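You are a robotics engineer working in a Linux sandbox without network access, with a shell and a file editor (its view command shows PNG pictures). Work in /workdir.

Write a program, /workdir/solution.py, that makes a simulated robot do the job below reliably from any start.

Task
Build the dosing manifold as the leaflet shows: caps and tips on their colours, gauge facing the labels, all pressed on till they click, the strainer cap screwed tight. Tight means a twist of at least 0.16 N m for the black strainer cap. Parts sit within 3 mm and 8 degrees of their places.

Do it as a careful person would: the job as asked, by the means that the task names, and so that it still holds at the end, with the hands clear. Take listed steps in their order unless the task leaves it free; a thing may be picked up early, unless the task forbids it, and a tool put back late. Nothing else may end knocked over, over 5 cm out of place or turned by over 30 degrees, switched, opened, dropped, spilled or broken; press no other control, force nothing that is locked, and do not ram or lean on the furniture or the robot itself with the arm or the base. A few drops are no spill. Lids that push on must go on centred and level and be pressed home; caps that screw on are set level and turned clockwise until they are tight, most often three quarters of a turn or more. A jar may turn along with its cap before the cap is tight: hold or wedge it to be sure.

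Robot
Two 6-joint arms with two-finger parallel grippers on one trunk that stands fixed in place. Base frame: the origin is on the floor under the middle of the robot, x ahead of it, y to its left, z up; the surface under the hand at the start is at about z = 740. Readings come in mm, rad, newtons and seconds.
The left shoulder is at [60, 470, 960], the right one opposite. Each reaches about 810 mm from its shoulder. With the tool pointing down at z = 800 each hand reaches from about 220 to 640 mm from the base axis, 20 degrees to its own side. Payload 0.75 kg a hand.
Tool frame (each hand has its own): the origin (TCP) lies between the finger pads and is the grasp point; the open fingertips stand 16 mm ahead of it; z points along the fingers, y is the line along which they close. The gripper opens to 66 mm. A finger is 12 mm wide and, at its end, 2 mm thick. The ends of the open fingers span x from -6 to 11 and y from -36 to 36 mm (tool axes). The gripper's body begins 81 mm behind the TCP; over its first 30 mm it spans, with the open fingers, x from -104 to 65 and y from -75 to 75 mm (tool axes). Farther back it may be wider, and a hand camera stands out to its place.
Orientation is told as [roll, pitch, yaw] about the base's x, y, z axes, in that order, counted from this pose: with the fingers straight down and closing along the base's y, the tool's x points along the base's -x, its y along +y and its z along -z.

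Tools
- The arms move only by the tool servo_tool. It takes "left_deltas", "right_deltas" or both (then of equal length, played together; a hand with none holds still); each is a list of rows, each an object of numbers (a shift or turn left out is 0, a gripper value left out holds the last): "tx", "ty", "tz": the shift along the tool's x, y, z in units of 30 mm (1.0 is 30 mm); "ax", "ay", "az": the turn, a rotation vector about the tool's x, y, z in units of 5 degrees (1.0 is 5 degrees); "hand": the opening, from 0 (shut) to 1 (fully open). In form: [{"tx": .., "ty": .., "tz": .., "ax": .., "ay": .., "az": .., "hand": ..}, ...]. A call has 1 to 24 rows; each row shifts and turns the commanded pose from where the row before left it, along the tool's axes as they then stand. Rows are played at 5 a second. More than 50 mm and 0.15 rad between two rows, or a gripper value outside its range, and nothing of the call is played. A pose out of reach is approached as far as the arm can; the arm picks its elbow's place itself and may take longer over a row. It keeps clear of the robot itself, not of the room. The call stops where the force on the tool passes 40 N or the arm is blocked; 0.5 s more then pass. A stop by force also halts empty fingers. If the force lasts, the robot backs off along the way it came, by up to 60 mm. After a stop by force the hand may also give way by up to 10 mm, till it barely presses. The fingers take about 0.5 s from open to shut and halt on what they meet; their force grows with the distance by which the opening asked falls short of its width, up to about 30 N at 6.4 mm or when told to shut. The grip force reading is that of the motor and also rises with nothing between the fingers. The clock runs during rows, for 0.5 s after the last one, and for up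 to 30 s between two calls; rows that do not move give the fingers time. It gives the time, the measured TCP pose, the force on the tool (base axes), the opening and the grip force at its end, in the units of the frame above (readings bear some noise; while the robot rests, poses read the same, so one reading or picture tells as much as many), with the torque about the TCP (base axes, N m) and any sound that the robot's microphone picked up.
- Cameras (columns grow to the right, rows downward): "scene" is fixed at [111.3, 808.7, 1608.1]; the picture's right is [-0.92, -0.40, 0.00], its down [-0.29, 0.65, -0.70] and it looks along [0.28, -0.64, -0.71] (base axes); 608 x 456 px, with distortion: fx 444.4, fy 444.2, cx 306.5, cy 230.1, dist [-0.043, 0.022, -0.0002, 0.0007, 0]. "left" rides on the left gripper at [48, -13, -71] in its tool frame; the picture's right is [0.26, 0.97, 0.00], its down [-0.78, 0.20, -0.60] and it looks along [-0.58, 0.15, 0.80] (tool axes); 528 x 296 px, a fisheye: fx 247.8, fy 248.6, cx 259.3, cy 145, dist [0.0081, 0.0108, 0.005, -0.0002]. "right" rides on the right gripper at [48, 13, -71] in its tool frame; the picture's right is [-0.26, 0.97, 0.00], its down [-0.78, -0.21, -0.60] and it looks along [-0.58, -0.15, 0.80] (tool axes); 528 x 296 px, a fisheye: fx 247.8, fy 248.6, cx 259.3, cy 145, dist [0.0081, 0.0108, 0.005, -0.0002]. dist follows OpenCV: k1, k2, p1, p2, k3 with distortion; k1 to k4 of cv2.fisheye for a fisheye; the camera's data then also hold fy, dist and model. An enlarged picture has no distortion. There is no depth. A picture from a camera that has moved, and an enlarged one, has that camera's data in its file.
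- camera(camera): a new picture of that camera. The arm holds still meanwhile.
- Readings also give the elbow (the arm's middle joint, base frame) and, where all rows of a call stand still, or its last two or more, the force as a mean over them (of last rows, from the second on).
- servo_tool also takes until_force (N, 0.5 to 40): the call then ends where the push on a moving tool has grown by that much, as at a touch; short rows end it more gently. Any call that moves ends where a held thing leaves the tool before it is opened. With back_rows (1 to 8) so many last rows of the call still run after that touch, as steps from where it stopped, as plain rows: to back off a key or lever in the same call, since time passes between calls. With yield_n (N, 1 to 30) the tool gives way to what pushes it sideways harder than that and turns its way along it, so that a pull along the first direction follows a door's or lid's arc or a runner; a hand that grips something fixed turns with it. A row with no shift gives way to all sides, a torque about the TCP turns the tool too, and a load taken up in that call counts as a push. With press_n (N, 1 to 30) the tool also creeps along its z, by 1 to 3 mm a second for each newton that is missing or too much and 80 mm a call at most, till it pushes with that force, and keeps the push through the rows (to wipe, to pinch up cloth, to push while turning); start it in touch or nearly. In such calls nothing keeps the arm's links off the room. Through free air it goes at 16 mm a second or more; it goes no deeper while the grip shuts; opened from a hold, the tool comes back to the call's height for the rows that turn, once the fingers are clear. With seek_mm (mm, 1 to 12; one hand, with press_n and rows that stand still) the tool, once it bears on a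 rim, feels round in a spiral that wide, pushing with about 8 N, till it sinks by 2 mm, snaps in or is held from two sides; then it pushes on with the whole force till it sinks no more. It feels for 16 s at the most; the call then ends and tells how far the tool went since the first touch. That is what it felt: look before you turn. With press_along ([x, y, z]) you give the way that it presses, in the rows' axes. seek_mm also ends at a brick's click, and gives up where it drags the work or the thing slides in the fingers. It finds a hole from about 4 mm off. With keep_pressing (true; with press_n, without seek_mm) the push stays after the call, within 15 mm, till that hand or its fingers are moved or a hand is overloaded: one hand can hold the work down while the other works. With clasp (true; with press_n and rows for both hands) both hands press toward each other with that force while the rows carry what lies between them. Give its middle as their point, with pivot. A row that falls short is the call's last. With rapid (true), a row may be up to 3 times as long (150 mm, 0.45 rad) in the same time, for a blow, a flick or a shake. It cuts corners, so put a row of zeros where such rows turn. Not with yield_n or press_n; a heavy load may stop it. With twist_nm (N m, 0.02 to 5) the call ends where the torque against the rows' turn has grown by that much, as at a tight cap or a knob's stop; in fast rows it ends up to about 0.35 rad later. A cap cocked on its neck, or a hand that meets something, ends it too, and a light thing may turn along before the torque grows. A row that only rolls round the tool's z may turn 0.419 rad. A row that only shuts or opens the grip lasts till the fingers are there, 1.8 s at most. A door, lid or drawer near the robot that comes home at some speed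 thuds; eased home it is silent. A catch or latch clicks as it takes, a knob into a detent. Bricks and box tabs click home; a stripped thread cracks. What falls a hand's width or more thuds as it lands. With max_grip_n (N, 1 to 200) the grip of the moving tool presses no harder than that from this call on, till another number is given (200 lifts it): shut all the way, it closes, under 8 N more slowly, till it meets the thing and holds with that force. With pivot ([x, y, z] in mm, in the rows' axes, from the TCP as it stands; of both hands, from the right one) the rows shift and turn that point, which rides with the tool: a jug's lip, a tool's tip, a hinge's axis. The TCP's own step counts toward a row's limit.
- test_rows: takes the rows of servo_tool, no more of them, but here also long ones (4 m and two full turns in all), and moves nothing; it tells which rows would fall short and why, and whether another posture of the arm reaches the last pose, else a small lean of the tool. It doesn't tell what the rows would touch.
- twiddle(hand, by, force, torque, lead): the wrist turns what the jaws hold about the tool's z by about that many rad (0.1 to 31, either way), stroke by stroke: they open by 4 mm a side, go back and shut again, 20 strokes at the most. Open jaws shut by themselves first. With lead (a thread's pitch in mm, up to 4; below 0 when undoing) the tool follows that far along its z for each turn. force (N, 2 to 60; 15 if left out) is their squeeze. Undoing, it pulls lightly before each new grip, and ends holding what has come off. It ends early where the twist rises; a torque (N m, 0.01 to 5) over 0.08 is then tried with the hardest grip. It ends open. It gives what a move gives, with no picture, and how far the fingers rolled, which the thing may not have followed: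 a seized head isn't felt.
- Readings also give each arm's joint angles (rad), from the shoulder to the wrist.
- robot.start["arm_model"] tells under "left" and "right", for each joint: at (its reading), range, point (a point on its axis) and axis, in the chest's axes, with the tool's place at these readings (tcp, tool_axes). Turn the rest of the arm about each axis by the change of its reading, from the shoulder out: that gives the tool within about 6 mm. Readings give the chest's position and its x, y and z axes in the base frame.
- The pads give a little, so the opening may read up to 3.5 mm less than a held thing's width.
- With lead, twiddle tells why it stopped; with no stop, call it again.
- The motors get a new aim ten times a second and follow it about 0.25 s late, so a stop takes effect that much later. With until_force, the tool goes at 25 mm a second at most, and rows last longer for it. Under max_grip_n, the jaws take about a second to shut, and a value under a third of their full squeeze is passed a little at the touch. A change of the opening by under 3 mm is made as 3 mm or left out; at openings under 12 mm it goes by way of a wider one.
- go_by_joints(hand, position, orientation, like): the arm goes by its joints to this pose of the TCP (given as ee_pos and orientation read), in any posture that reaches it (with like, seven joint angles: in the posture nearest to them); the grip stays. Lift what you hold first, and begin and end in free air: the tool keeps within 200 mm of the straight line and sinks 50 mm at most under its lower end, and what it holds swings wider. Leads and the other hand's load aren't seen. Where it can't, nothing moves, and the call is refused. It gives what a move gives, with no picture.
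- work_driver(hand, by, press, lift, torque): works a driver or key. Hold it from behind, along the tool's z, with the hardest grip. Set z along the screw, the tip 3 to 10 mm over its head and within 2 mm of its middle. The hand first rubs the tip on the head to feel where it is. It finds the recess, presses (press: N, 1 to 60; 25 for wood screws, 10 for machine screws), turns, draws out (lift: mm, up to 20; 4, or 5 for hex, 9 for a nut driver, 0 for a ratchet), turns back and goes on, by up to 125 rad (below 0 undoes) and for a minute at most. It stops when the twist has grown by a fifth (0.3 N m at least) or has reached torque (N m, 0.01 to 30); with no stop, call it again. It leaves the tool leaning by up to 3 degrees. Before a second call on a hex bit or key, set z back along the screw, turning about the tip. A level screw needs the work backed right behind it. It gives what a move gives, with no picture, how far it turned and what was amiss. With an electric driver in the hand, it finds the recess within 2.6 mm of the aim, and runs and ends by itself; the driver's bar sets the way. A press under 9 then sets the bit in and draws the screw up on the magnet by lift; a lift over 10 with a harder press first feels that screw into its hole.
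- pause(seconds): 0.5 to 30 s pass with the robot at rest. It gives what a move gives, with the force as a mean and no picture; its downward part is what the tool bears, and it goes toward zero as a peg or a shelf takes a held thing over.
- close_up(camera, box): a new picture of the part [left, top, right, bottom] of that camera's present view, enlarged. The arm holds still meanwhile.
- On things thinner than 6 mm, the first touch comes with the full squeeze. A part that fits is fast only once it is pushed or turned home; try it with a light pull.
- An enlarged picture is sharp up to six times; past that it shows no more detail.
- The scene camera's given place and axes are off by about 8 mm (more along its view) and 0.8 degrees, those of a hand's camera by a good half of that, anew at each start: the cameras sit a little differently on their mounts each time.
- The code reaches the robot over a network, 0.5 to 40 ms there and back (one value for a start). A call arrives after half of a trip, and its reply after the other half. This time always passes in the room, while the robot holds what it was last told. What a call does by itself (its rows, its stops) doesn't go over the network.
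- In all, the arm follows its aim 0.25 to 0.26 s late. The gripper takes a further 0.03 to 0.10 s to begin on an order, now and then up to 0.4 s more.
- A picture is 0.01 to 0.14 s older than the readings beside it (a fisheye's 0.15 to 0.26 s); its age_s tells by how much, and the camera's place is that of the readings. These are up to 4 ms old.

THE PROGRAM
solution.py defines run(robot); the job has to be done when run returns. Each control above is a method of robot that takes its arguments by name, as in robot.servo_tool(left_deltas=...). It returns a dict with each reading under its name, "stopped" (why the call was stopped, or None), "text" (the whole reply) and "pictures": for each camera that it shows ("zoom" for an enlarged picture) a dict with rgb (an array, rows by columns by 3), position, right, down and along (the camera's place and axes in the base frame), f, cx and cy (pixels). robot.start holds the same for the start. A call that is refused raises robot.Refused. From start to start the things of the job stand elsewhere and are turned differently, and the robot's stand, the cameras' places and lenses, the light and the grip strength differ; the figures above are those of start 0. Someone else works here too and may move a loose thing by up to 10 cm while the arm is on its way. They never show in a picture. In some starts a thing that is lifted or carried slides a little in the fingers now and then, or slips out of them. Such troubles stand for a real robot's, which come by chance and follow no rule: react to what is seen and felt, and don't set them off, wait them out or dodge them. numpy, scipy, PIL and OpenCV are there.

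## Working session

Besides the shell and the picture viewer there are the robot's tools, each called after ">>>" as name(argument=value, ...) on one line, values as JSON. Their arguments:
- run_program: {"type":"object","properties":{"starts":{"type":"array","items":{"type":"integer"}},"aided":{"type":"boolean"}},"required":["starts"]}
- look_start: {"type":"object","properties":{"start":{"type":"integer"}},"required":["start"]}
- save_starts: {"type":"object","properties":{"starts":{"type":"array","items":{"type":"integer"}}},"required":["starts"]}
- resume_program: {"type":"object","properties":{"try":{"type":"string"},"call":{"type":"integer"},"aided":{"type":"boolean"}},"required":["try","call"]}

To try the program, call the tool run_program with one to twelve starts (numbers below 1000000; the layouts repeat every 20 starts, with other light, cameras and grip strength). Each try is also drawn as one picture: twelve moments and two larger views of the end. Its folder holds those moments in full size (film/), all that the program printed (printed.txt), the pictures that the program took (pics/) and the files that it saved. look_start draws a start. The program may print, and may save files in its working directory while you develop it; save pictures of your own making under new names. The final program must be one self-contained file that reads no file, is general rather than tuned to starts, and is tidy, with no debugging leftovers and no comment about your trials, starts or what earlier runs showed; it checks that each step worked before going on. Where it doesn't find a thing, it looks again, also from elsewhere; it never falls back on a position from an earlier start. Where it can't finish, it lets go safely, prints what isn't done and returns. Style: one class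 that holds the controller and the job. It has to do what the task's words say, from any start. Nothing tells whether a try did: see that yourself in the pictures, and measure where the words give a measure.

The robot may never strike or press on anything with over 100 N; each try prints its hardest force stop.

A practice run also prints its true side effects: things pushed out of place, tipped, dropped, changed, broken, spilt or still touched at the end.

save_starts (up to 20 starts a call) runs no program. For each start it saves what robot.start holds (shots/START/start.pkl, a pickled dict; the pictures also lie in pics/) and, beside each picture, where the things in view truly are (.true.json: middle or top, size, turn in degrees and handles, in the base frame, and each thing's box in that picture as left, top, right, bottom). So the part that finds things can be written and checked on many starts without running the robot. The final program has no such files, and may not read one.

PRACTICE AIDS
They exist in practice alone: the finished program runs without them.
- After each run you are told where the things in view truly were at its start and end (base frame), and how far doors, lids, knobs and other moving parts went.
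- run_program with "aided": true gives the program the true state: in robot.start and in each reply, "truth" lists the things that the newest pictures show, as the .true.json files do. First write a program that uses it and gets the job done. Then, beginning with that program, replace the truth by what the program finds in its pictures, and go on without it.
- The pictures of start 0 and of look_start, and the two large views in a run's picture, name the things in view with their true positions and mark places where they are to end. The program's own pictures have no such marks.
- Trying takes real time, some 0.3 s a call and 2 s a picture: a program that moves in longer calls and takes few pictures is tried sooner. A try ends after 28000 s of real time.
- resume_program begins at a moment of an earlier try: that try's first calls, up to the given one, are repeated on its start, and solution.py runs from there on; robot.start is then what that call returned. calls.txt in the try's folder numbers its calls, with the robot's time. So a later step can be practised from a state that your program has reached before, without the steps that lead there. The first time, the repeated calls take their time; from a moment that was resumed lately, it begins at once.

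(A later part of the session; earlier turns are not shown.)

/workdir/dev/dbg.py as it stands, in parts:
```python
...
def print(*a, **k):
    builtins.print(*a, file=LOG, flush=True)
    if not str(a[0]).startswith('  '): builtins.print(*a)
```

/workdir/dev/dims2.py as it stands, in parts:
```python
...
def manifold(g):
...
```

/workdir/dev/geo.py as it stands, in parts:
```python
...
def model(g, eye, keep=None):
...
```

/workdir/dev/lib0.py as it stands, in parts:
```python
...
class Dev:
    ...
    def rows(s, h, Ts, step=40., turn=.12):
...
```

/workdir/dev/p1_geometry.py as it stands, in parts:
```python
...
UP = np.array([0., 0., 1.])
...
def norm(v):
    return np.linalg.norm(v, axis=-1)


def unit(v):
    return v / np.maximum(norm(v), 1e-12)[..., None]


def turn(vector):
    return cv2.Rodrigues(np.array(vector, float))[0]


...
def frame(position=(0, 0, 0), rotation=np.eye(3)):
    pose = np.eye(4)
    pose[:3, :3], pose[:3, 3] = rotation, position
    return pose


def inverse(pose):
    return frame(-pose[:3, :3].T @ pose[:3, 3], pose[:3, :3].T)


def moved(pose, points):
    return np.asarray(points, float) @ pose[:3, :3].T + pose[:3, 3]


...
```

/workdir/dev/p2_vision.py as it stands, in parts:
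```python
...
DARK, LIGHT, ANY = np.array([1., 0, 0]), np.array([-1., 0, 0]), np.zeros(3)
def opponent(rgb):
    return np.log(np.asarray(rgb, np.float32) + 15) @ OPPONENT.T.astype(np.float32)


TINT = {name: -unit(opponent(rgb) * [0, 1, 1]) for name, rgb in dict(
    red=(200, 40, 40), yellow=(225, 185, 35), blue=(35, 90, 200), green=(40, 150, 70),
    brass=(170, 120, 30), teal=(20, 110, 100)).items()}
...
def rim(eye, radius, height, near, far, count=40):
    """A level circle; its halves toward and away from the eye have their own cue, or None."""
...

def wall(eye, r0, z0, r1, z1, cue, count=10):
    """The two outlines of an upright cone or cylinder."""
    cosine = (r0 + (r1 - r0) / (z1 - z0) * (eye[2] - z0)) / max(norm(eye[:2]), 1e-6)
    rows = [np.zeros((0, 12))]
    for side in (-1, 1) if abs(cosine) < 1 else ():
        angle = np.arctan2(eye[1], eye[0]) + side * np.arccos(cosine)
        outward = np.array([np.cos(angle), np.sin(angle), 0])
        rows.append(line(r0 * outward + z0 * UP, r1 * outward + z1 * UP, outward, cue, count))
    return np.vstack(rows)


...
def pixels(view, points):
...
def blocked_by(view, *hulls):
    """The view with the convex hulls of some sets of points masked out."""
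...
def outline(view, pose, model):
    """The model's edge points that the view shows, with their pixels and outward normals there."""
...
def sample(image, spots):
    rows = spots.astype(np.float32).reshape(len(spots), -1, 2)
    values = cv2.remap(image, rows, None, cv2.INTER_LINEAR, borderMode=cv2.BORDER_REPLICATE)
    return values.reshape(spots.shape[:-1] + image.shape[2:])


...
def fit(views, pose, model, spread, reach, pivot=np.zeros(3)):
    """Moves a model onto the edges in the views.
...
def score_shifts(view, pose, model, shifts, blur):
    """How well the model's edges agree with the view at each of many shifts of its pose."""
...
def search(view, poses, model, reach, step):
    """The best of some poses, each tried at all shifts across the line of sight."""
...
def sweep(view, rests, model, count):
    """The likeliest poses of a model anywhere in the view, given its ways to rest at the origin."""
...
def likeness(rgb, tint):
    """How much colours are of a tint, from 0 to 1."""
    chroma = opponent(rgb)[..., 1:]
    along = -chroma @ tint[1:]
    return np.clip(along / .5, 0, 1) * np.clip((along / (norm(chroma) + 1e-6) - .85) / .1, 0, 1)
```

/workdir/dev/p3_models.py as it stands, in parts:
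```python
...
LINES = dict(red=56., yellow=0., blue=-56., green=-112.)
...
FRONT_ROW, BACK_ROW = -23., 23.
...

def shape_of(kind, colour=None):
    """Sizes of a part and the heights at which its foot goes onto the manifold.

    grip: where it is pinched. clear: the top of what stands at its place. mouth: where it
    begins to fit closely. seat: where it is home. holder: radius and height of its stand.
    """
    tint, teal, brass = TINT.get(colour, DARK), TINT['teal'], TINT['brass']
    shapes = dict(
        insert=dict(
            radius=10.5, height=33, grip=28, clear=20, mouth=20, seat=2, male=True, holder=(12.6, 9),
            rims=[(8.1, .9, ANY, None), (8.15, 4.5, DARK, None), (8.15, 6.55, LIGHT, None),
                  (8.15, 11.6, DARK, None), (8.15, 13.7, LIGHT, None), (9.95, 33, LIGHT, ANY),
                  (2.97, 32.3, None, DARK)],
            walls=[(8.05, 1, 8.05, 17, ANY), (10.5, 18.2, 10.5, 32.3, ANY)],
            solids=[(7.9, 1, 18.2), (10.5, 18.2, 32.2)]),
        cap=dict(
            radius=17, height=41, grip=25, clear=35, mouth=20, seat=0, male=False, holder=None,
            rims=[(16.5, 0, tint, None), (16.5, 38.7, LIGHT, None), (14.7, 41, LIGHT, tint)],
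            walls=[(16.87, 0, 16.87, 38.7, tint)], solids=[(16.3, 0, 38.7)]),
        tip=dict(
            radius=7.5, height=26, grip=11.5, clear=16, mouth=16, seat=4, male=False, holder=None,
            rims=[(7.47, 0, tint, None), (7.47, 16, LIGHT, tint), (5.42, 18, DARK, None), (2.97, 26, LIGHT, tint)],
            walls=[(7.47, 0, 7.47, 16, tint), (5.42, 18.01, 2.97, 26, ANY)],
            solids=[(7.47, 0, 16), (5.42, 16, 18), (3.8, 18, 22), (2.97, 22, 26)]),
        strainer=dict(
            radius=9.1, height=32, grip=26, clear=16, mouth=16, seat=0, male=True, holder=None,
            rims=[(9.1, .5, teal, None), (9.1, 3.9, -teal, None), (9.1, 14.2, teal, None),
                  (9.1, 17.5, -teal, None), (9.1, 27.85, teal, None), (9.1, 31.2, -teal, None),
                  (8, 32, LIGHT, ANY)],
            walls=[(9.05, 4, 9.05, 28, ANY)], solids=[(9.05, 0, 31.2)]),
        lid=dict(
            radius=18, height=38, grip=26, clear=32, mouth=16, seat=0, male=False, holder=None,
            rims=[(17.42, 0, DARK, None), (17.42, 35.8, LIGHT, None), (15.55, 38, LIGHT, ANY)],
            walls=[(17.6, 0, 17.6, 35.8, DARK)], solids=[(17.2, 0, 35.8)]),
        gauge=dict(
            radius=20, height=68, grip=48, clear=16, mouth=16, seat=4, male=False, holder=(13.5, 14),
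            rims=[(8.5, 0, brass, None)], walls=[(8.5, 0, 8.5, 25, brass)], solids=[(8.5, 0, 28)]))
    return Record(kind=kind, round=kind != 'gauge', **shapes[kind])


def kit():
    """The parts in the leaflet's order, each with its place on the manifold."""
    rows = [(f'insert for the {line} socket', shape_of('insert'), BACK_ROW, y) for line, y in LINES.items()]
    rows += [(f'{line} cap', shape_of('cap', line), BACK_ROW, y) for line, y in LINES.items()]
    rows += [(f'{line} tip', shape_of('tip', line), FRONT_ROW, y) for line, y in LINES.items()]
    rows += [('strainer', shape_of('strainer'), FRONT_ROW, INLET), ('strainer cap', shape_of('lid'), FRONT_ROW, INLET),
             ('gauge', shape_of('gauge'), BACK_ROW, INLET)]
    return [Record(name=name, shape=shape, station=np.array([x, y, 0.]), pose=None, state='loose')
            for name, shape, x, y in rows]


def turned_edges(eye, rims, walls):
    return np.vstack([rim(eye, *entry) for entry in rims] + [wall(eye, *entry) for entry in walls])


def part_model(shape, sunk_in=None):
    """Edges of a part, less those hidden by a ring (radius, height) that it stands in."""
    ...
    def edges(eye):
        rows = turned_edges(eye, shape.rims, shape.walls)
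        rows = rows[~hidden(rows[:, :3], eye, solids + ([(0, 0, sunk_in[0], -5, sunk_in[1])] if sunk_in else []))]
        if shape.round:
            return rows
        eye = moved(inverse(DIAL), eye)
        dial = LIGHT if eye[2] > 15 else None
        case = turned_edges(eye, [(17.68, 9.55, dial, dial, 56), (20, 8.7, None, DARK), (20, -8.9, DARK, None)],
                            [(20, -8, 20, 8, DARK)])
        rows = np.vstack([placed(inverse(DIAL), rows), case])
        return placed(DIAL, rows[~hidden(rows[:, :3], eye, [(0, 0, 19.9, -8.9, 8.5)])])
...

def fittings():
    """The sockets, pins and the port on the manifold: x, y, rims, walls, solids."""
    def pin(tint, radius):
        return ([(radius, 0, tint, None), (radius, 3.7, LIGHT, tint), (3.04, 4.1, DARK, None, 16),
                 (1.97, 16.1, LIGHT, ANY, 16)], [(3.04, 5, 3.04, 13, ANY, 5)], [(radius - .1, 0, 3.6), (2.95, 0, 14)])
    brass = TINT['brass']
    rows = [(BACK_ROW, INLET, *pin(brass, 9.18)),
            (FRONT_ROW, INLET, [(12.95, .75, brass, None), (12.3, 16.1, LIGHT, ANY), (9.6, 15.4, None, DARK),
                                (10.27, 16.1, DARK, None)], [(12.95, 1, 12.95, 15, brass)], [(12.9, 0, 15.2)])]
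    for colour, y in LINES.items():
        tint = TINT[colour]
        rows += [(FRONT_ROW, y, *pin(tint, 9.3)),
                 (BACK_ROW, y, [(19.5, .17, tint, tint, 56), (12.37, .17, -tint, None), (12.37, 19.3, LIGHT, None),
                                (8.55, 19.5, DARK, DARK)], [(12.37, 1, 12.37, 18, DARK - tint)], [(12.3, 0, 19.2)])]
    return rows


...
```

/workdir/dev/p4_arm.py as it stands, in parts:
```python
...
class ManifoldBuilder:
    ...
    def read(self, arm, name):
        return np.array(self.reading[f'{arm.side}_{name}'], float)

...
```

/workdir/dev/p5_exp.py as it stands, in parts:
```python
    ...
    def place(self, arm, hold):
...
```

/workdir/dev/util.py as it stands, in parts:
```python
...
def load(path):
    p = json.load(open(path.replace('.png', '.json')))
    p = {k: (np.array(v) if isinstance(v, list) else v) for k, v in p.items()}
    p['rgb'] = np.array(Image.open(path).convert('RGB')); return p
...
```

```bash
cd /workdir/dev; cat > f1.py <<'EOF'
import pickle, glob, sys, time
for f in ('p1_geometry.py','p2_vision.py','p3_models.py'): exec(open(f).read())
np.set_printoptions(linewidth=200,suppress=True,precision=1)
spots = [(615, 205), (615, 140), (615, -270), (615, -335), (450, -275), (450, 145), (450, -350), (450, 220), (525, 220), (525, -350), (525, 150), (525, -280), (625, 60), (625, -65), (625, -185)]
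parts=kit(); names=[p.name if p.shape.kind!='insert' else 'insert' for p in parts]
def body(view,pose,shape):
    eye=moved(inverse(pose),view.pose[:3,3]); d=unit(eye*[1,1,0]); r,z0,z1=max(shape.solids,key=lambda s:s[0])
    P=np.array([r*turn(a*UP)@d+z*UP for a in (-.6,0,.6) for z in np.linspace(z0,z1,6)[1:-1]])
    return np.median(sample(view.rgb,pixels(view,moved(pose,P))),0)
for d in sys.argv[1:]:
    M,out=pickle.load(open('../runs/%s/out.pkl'%d,'rb')); N=frame([490,-65,790])@inverse(M); t0=time.time(); rows=[]
    for k,(wide,view) in enumerate(out):
        view=blocked_by(view,moved(M,[[x*46,y*140,z] for x in(-1,1) for y in(-1,1) for z in(-40,10)]))
        for part,name in list(zip(parts,names))[3:]:
            shape=part.shape; model=part_model(shape,shape.holder)
            rests=[frame([0,0,750],turn(a*UP)) for a in ([0] if shape.round else [0])]
            for pose in sweep(view,rests,model,5 if name=='insert' else 3):
                sc=score_shifts(view,pose,model,np.zeros((1,3)),1.1)[0]
                pose,q,n=fit([view],pose,model,[3,3,3,.01,.01,1e-4 if shape.round else .2],2,shape.grip*UP)
                full=len(model(moved(inverse(pose),view.pose[:3,3])))
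                w=moved(N,pose[:3,3]); e=[(norm(w[:2]-s),nm) for s,nm in zip(spots,names)]; e=min(e)
                rows.append((name,e[0]<8 and e[1]==name,k,q,n/full,sc,w,e,body(view,pose,shape)))
    print(d,'%.0f s'%(time.time()-t0))
    for name in names[3:]:
        T=[r for r in rows if r[0]==name and r[1]]; F=sorted([r for r in rows if r[0]==name and not r[1] and r[7][0]<30 or r[0]==name and not r[1] and r[4]>.5],key=lambda r:-r[3]*r[4])[:2]
        print('%-12s'%name,' '.join('v%d q%.2f/%.1f s%.2f e%.0f z%.0f'%(r[2],r[3],r[4],r[5],r[7][0],r[6][2]) for r in T[:4]),T[0][8].round() if T else '','|',' '.join('q%.2f/%.1f s%.2f %s'%(r[3],r[4],r[5],r[7][1] if r[7][0]<25 else r[6][:2].round()) for r in F))
EOF
python3 f1.py 021_start1 021_start4 021_start7
```

```text
021_start1 10 s
insert       v0 q0.74/1.0 s0.56 e2 z749 v0 q0.76/1.0 s0.56 e2 z749 v2 q0.74/1.0 s0.54 e1 z750 v2 q0.72/1.0 s0.51 e1 z749 [123. 123. 109.] | q0.52/1.0 s0.46 gauge q0.45/1.0 s0.46 gauge
red cap      v2 q0.26/1.0 s0.57 e2 z749 [187.  78.  71.] | q0.60/1.0 s0.51 yellow cap q0.58/1.0 s0.51 yellow cap
yellow cap   v0 q0.58/1.0 s0.57 e0 z753 v0 q0.58/1.0 s0.57 e0 z753 v1 q0.87/0.6 s0.59 e1 z748 [128. 113.  55.] | q0.28/1.0 s0.50 red cap q0.16/1.0 s0.24 gauge
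blue cap     v2 q0.49/1.0 s0.52 e1 z752 [ 67.  89. 130.] | q0.46/0.6 s0.29 yellow cap q0.19/1.0 s0.30 green cap
green cap    v0 q0.44/1.0 s0.47 e0 z752 v0 q0.49/1.0 s0.29 e0 z753 [61. 97. 65.] | q0.40/0.6 s0.27 yellow cap q0.23/1.0 s0.34 blue cap
red tip      v0 q0.78/1.0 s0.59 e1 z748 v0 q0.78/1.0 s0.55 e1 z748 [100.  44.  38.] | q0.80/1.0 s0.53 yellow tip q0.45/0.8 s0.30 blue tip
yellow tip   v2 q0.81/1.0 s0.58 e0 z749 [134. 119.  47.] | q0.77/1.0 s0.53 red tip q0.77/1.0 s0.49 red tip
blue tip     v0 q0.79/1.0 s0.57 e1 z748 v0 q0.79/1.0 s0.37 e1 z747 v1 q0.92/0.8 s0.60 e1 z748 [38. 59. 91.] | q0.48/1.0 s0.40 green tip q0.32/1.0 s0.25 red tip
green tip    v2 q0.71/1.0 s0.54 e1 z748 [47. 85. 55.] | q0.71/1.0 s0.42 blue tip q0.71/1.0 s0.25 blue tip
strainer     v1 q0.76/1.0 s0.38 e1 z749 [77. 91. 83.] | q0.49/1.0 s0.24 strainer q0.22/1.0 s0.21 gauge
strainer cap v1 q0.87/1.0 s0.67 e2 z748 [31. 34. 32.] | q0.39/0.5 s0.52 gauge
gauge        v2 q0.94/0.5 s0.72 e1 z748 v3 q0.92/0.9 s0.69 e3 z747 [65. 59. 24.] | q0.55/0.5 s0.39 [390. 237.] q0.21/1.0 s0.28 [564. 271.]
021_start4 9 s
insert       v0 q0.78/1.0 s0.58 e1 z749 v0 q0.76/1.0 s0.57 e1 z749 v2 q0.77/1.0 s0.56 e1 z748 v2 q0.77/1.0 s0.57 e1 z749 [123. 123. 111.] | q0.39/1.0 s0.51 insert q0.46/0.5 s0.44 yellow cap
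red cap      v2 q0.41/1.0 s0.56 e1 z752 v2 q0.21/1.0 s0.29 e6 z751 [115.  61.  55.] | q0.60/1.0 s0.37 yellow cap q0.60/1.0 s0.55 yellow cap
yellow cap   v0 q0.59/1.0 s0.61 e0 z752 v0 q0.57/1.0 s0.41 e0 z753 v1 q0.89/0.3 s0.53 e0 z750 [113.  98.  50.] | q0.43/1.0 s0.48 red cap q0.20/1.0 s0.24 gauge
blue cap     v2 q0.49/1.0 s0.51 e2 z751 [ 58.  79. 113.] | q0.28/1.0 s0.32 green cap q0.26/1.0 s0.19 strainer cap
green cap    v0 q0.48/1.0 s0.49 e1 z752 [40. 74. 45.] | q0.31/1.0 s0.32 blue cap q0.19/1.0 s0.26 gauge
red tip      v0 q0.79/1.0 s0.60 e1 z749 v0 q0.29/1.0 s0.33 e3 z751 [87. 33. 29.] | q0.88/1.0 s0.58 yellow tip q0.34/1.0 s0.31 gauge
yellow tip   v2 q0.88/1.0 s0.63 e1 z749 [116.  98.  36.] | q0.79/1.0 s0.54 red tip q0.40/1.0 s0.31 green tip
blue tip     v0 q0.78/1.0 s0.56 e1 z749 v0 q0.78/1.0 s0.56 e1 z749 [31. 52. 82.] | q0.53/1.0 s0.26 green tip q0.53/1.0 s0.36 green tip
green tip    v2 q0.77/1.0 s0.50 e1 z747 v2 q0.77/1.0 s0.35 e1 z747 v3 q0.92/0.3 s0.52 e0 z750 [33. 66. 39.] | q0.72/1.0 s0.42 blue tip q0.72/1.0 s0.42 blue tip
strainer     v1 q0.78/1.0 s0.36 e0 z750 v1 q0.77/1.0 s0.31 e0 z750 [59. 70. 64.] | q0.19/1.0 s0.23 gauge q0.18/1.0 s0.27 red tip
strainer cap v1 q0.80/1.0 s0.64 e1 z749 v1 q0.80/1.0 s0.52 e1 z749 v3 q0.85/1.0 s0.63 e1 z749 [22. 23. 21.] | q0.40/1.0 s0.55 gauge q0.35/1.0 s0.43 red cap
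gauge        v3 q0.93/1.0 s0.67 e2 z748 v3 q0.93/1.0 s0.65 e2 z748 [59. 50. 19.] | q0.48/0.6 s0.40 [390. 226.] q0.47/0.6 s0.53 [390. 220.]
021_start7 10 s
insert       v0 q0.71/1.0 s0.57 e0 z749 v0 q0.74/1.0 s0.57 e1 z749 v0 q0.71/1.0 s0.54 e1 z750 v0 q0.74/1.0 s0.52 e1 z750 [162. 160. 141.] | q0.42/0.7 s0.42 [486.  80.] q0.40/0.7 s0.48 gauge
red cap      v2 q0.40/1.0 s0.56 e0 z753 [139.  78.  71.] | q0.60/1.0 s0.53 yellow cap q0.21/1.0 s0.24 [607. 270.]
yellow cap   v0 q0.60/1.0 s0.60 e1 z753 [155. 136.  72.] | q0.40/1.0 s0.49 red cap q0.25/1.0 s0.26 green cap
blue cap     v2 q0.48/1.0 s0.55 e0 z753 v2 q0.16/1.0 s0.22 e6 z751 [ 63.  84. 121.] | q0.25/1.0 s0.28 green cap q0.14/1.0 s0.24 gauge
green cap    v0 q0.48/1.0 s0.46 e1 z754 [ 69. 115.  74.] | q0.32/1.0 s0.19 strainer cap q0.26/1.0 s0.37 blue cap
red tip      v0 q0.73/1.0 s0.61 e1 z746 [123.  55.  47.] | q0.83/1.0 s0.56 yellow tip q0.34/1.0 s0.33 gauge
yellow tip   v2 q0.83/1.0 s0.60 e0 z750 [126. 109.  41.] | q0.73/1.0 s0.55 red tip q0.38/1.0 s0.33 green tip
blue tip     v0 q0.74/1.0 s0.59 e1 z747 v0 q0.74/1.0 s0.49 e1 z747 [ 49.  75. 109.] | q0.53/1.0 s0.39 green tip q0.53/1.0 s0.36 green tip
green tip    v2 q0.74/1.0 s0.54 e0 z749 v2 q0.74/1.0 s0.49 e0 z749 v3 q0.92/0.6 s0.55 e1 z749 [43. 78. 49.] | q0.63/1.0 s0.45 blue tip q0.63/1.0 s0.36 blue tip
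strainer     v0 q0.76/0.6 s0.35 e2 z748 v1 q0.74/1.0 s0.35 e1 z749 v1 q0.73/1.0 s0.33 e2 z749 [72. 83. 75.] | q0.20/1.0 s0.24 gauge q0.16/1.0 s0.27 red tip
strainer cap v1 q0.87/1.0 s0.66 e3 z748 v1 q0.88/1.0 s0.65 e3 z748 v3 q0.82/1.0 s0.62 e1 z748 [32. 35. 32.] | q0.44/1.0 s0.44 blue cap q0.28/1.0 s0.54 gauge
gauge        v1 q0.88/0.3 s0.57 e1 z751 v3 q0.93/0.9 s0.73 e2 z747 [60. 51. 24.] | q0.24/0.9 s0.27 [ 421. -179.] q0.34/0.5 s0.35 [566. 269.]
```

```bash
cd /workdir/dev; python3 - <<'EOF'
s=open('p2_vision.py').read()
s=s.replace('''def wall(eye''','''def bevel(eye, r0, z0, r1, z1, cue):
    """The far outline of a bevelled top: its lower rim where the bevel shows, else its upper one."""
    def shows(rows):
        return ((eye - rows[:, :3]) * ((z1 - z0) * rows[:, 6:9] + (r0 - r1) * UP)).sum(1) > 0
    low, high = rim(eye, r0, z0, None, cue), rim(eye, r1, z1, None, cue)
    return np.vstack([low[shows(low)], high[~shows(high)]])


def wall(eye''')
open('p2_vision.py','w').write(s)
s=open('p3_models.py').read()
a=s.index("def shape_of"); b=s.index("def kit")
s=s[:a]+'''def shape_of(kind, colour=None):
    """Sizes and edges of a part, and the heights of its foot on the way onto the manifold.

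    grip: where it is pinched. clear: the top of what stands at its place. inside: below this
    it is past the rim. seat: where it is home. holder: radius and height of its stand.
    shade: the range of its brightness against that of a picture.
    """
    tint, teal, brass = TINT.get(colour, DARK), TINT['teal'], TINT['brass']
    shapes = dict(
        insert=dict(
            radius=10.5, height=33, grip=28.5, clear=20, inside=16, seat=2, holder=(12.6, 9), shade=(.45, 9),
            rims=[(8.1, .9, ANY, None), (8.15, 4.5, DARK, None), (8.15, 6.55, LIGHT, None),
                  (8.15, 11.6, DARK, None), (8.15, 13.7, LIGHT, None), (9.95, 33, LIGHT, None),
                  (2.97, 32.3, None, DARK)],
            walls=[(8.05, 1, 8.05, 17, ANY), (10.5, 18.2, 10.5, 32.3, ANY)], top=(10.5, 32.3, 9.95, 33, ANY),
            solids=[(7.9, 1, 18.2), (10.5, 18.2, 32.2)]),
        cap=dict(
            radius=17, height=41, grip=25, clear=35, inside=15, seat=0, holder=None, shade=(0, 9),
            rims=[(16.5, 0, tint, None), (16.5, 38.7, LIGHT, None), (14.7, 41, LIGHT, None)],
            walls=[(16.87, 0, 16.87, 38.7, tint)], top=(16.6, 38.7, 14.7, 41, tint), solids=[(16.3, 0, 38.7)]),
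        tip=dict(
            radius=7.5, height=26, grip=11.5, clear=16, inside=11.5, seat=4, holder=None, shade=(0, 9),
            rims=[(7.47, 0, tint, None), (7.47, 16, LIGHT, tint), (5.42, 18, DARK, None), (2.97, 26, LIGHT, tint)],
            walls=[(7.47, 0, 7.47, 16, tint), (5.42, 18.01, 2.97, 26, ANY)], top=None,
            solids=[(7.47, 0, 16), (5.42, 16, 18), (3.8, 18, 22), (2.97, 22, 26)]),
        strainer=dict(
            radius=9.1, height=32, grip=26.5, clear=16, inside=11.5, seat=0, holder=None, shade=(.2, 1.5),
            rims=[(9.1, .5, teal, None), (9.1, 3.9, -teal, None), (9.1, 14.2, teal, None),
                  (9.1, 17.5, -teal, None), (9.1, 27.85, teal, None), (9.1, 31.2, -teal, None),
                  (8, 32, LIGHT, None)],
            walls=[(9.05, 4, 9.05, 28, ANY)], top=(9.1, 31.2, 8, 32, ANY), solids=[(9.05, 0, 31.2)]),
        lid=dict(
            radius=18, height=38, grip=24, clear=32, inside=11.5, seat=0, holder=None, shade=(0, .6),
            rims=[(17.42, 0, DARK, None), (17.42, 35.8, LIGHT, None), (15.55, 38, LIGHT, None)],
            walls=[(17.6, 0, 17.6, 35.8, DARK)], top=(17.5, 35.8, 15.55, 38, ANY), solids=[(17.2, 0, 35.8)]),
        gauge=dict(
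            radius=20, height=68, grip=48, clear=16, inside=11.5, seat=4, holder=(13.5, 14), shade=None,
            rims=[(8.5, 0, brass, None)], walls=[(8.5, 0, 8.5, 25, brass)], top=None, solids=[(8.5, 0, 28)]))
    return Record(kind=kind, colour=colour, round=kind != 'gauge', male=kind in ('insert', 'strainer'), **shapes[kind])


'''+s[b:]
s=s.replace('''    rows = [(f'insert for the {line} socket', shape_of('insert'), BACK_ROW, y) for line, y in LINES.items()]''','''    insert = shape_of('insert')
    rows = [(f'insert for the {line} socket', insert, BACK_ROW, y) for line, y in LINES.items()]''')
s=s.replace("pose=None, state='loose')","state='loose', pose=None, last=None, quality=0.)")
s=s.replace('''        rows = turned_edges(eye, shape.rims, shape.walls)
        rows = rows[~hidden''','''        rows = np.vstack([turned_edges(eye, shape.rims, shape.walls)] + ([bevel(eye, *shape.top)] if shape.top else []))
        rows = rows[~hidden''')
s=s.replace('''def fittings():''','''def has_colour(view, pose, shape):
    """Whether the side of a part that is turned to the camera has the part's colour."""
    if shape.shade is None:
        return True
    toward = unit(moved(inverse(pose), view.pose[:3, 3]) * [1, 1, 0])
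    radius, bottom, top = max(shape.solids)
    points = [radius * turn(angle * UP) @ toward + z * UP for angle in (-.6, 0, .6)
              for z in np.linspace(bottom, top, 7)[2:-1]]
    rgb = np.median(sample(view.rgb, pixels(view, moved(pose, points))), 0)
    if shape.colour:
        return likeness(rgb, TINT[shape.colour]) > .25
    return norm(opponent(rgb)[1:]) < .3 and shape.shade[0] < rgb.mean() / np.percentile(view.rgb, 70) < shape.shade[1]


def detect(view, shape, rests):
    """The parts of a shape that a view shows, resting in one of some ways, as pairs of quality and pose."""
    model, middle, found = part_model(shape, shape.holder), shape.height / 2 * UP, []
    for pose in sweep(view, rests, model, 8):
        tilt = .01 if pose[2, 2] > .9 else .1
        pose, quality, count = fit([view], pose, model, [3, 3, 3, tilt, tilt, 1e-4 if shape.round else .2], 2, middle)
        quality *= min(1, count / len(model(moved(inverse(pose), view.pose[:3, 3]))) / .85)
        if quality > .55 and has_colour(view, pose, shape):
            found.append((quality, pose))
    found.sort(key=lambda entry: -entry[0])
    return [entry for k, entry in enumerate(found)
            if all(norm(moved(entry[1], middle) - moved(other, middle)) > shape.radius for _, other in found[:k])]


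def fittings():''')
open('p3_models.py','w').write(s)
EOF
cat > f2.py <<'EOF'
import pickle, glob, sys, time
for f in ('p1_geometry.py','p2_vision.py','p3_models.py'): exec(open(f).read())
np.set_printoptions(linewidth=200,suppress=True,precision=1)
spots = [(615, 205), (615, 140), (615, -270), (615, -335), (450, -275), (450, 145), (450, -350), (450, 220), (525, 220), (525, -350), (525, 150), (525, -280), (625, 60), (625, -65), (625, -185)]
parts=kit(); names=[p.name if p.shape.kind!='insert' else 'insert' for p in parts]
for d in sys.argv[1:]:
    M,out=pickle.load(open('../runs/%s/out.pkl'%d,'rb')); N=frame([490,-65,790])@inverse(M); t0=time.time(); best={}; bad=[]
    for k,(wide,view) in enumerate(out):
        view=blocked_by(view,moved(M,[[x*46,y*140,z] for x in(-1,1) for y in(-1,1) for z in(-40,10)]))
        for part,name in list(zip(parts,names))[3:]:
            shape=part.shape
            for q,pose in detect(view,shape,[frame([0,0,750],turn(a*UP)) for a in ([0] if shape.round else np.arange(12)*np.pi/6)]):
                w=moved(N,pose[:3,3]); e=min((norm(w[:2]-s),i) for i,s in enumerate(spots))
                if e[0]<8 and names[e[1]]==name: best[e[1]]=max(best.get(e[1],0),q)
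                else: bad.append((name,round(q,2),w))
    print(d,'%.0f s'%(time.time()-t0),' '.join('%.2f'%best.get(i,0) for i in range(15)),bad)
EOF
python3 f2.py 021_start1 021_start2 021_start4 021_start7 021_start8
cat > f3.py <<'EOF'
import pickle
for f in ('p1_geometry.py','p2_vision.py','p3_models.py'): exec(open(f).read())
M,out=pickle.load(open('../runs/021_start1/out.pkl','rb')); ims=[]
for k,c,xy in ((2,'red',(450,-275)),(0,'green',(450,220)),(2,'blue',(450,-350))):
    view=out[k][1]; sh=shape_of('cap',c); m=part_model(sh); P=M@frame([xy[0]-490,xy[1]+65,-40]); P=search(view,[P],m,5,.8)
    P,q,n=fit([view],P,m,[3,3,3,.01,.01,1e-4],2,20*UP); u,v=pixels(view,moved(P,20*UP)).astype(int); u=max(u,60); v=max(v,60)
    im=cv2.resize(view.lens['rgb'],None,fx=4,fy=4,interpolation=cv2.INTER_CUBIC)
    for a in outline(view,P,m)[1]: cv2.circle(im,tuple(np.rint((a+.5)*4-.5).astype(int)),2,(255,0,255),-1)
    ims.append(im[4*v-240:4*v+240,4*u-240:4*u+240]); print(q)
cv2.imwrite('/tmp/a.png',np.hstack(ims)[...,::-1])
EOF
python3 f3.py
```

```text
021_start1 19 s 0.76 0.73 0.79 0.69 0.68 0.88 0.82 0.80 0.78 0.82 0.85 0.71 0.81 0.93 0.92 [('strainer cap', np.float64(0.58), array([452.5, 221.5, 739.7]))]
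021_start2 19 s 0.76 0.79 0.70 0.67 0.70 0.84 0.74 0.75 0.82 0.77 0.82 0.65 0.85 0.94 0.91 []
021_start4 19 s 0.79 0.75 0.77 0.78 0.00 0.88 0.65 0.78 0.79 0.88 0.79 0.77 0.80 0.92 0.93 []
021_start7 19 s 0.72 0.73 0.78 0.77 0.67 0.82 0.76 0.74 0.73 0.83 0.74 0.74 0.78 0.92 0.93 []
021_start8 18 s 0.76 0.72 0.79 0.75 0.75 0.94 0.80 0.82 0.79 0.85 0.78 0.77 0.77 0.92 0.96 [('gauge', np.float64(0.57), array([ 391.7, -352.2,  749.3]))]
0.7111111111111111
0.8121672153381725
0.8112342019875843
```

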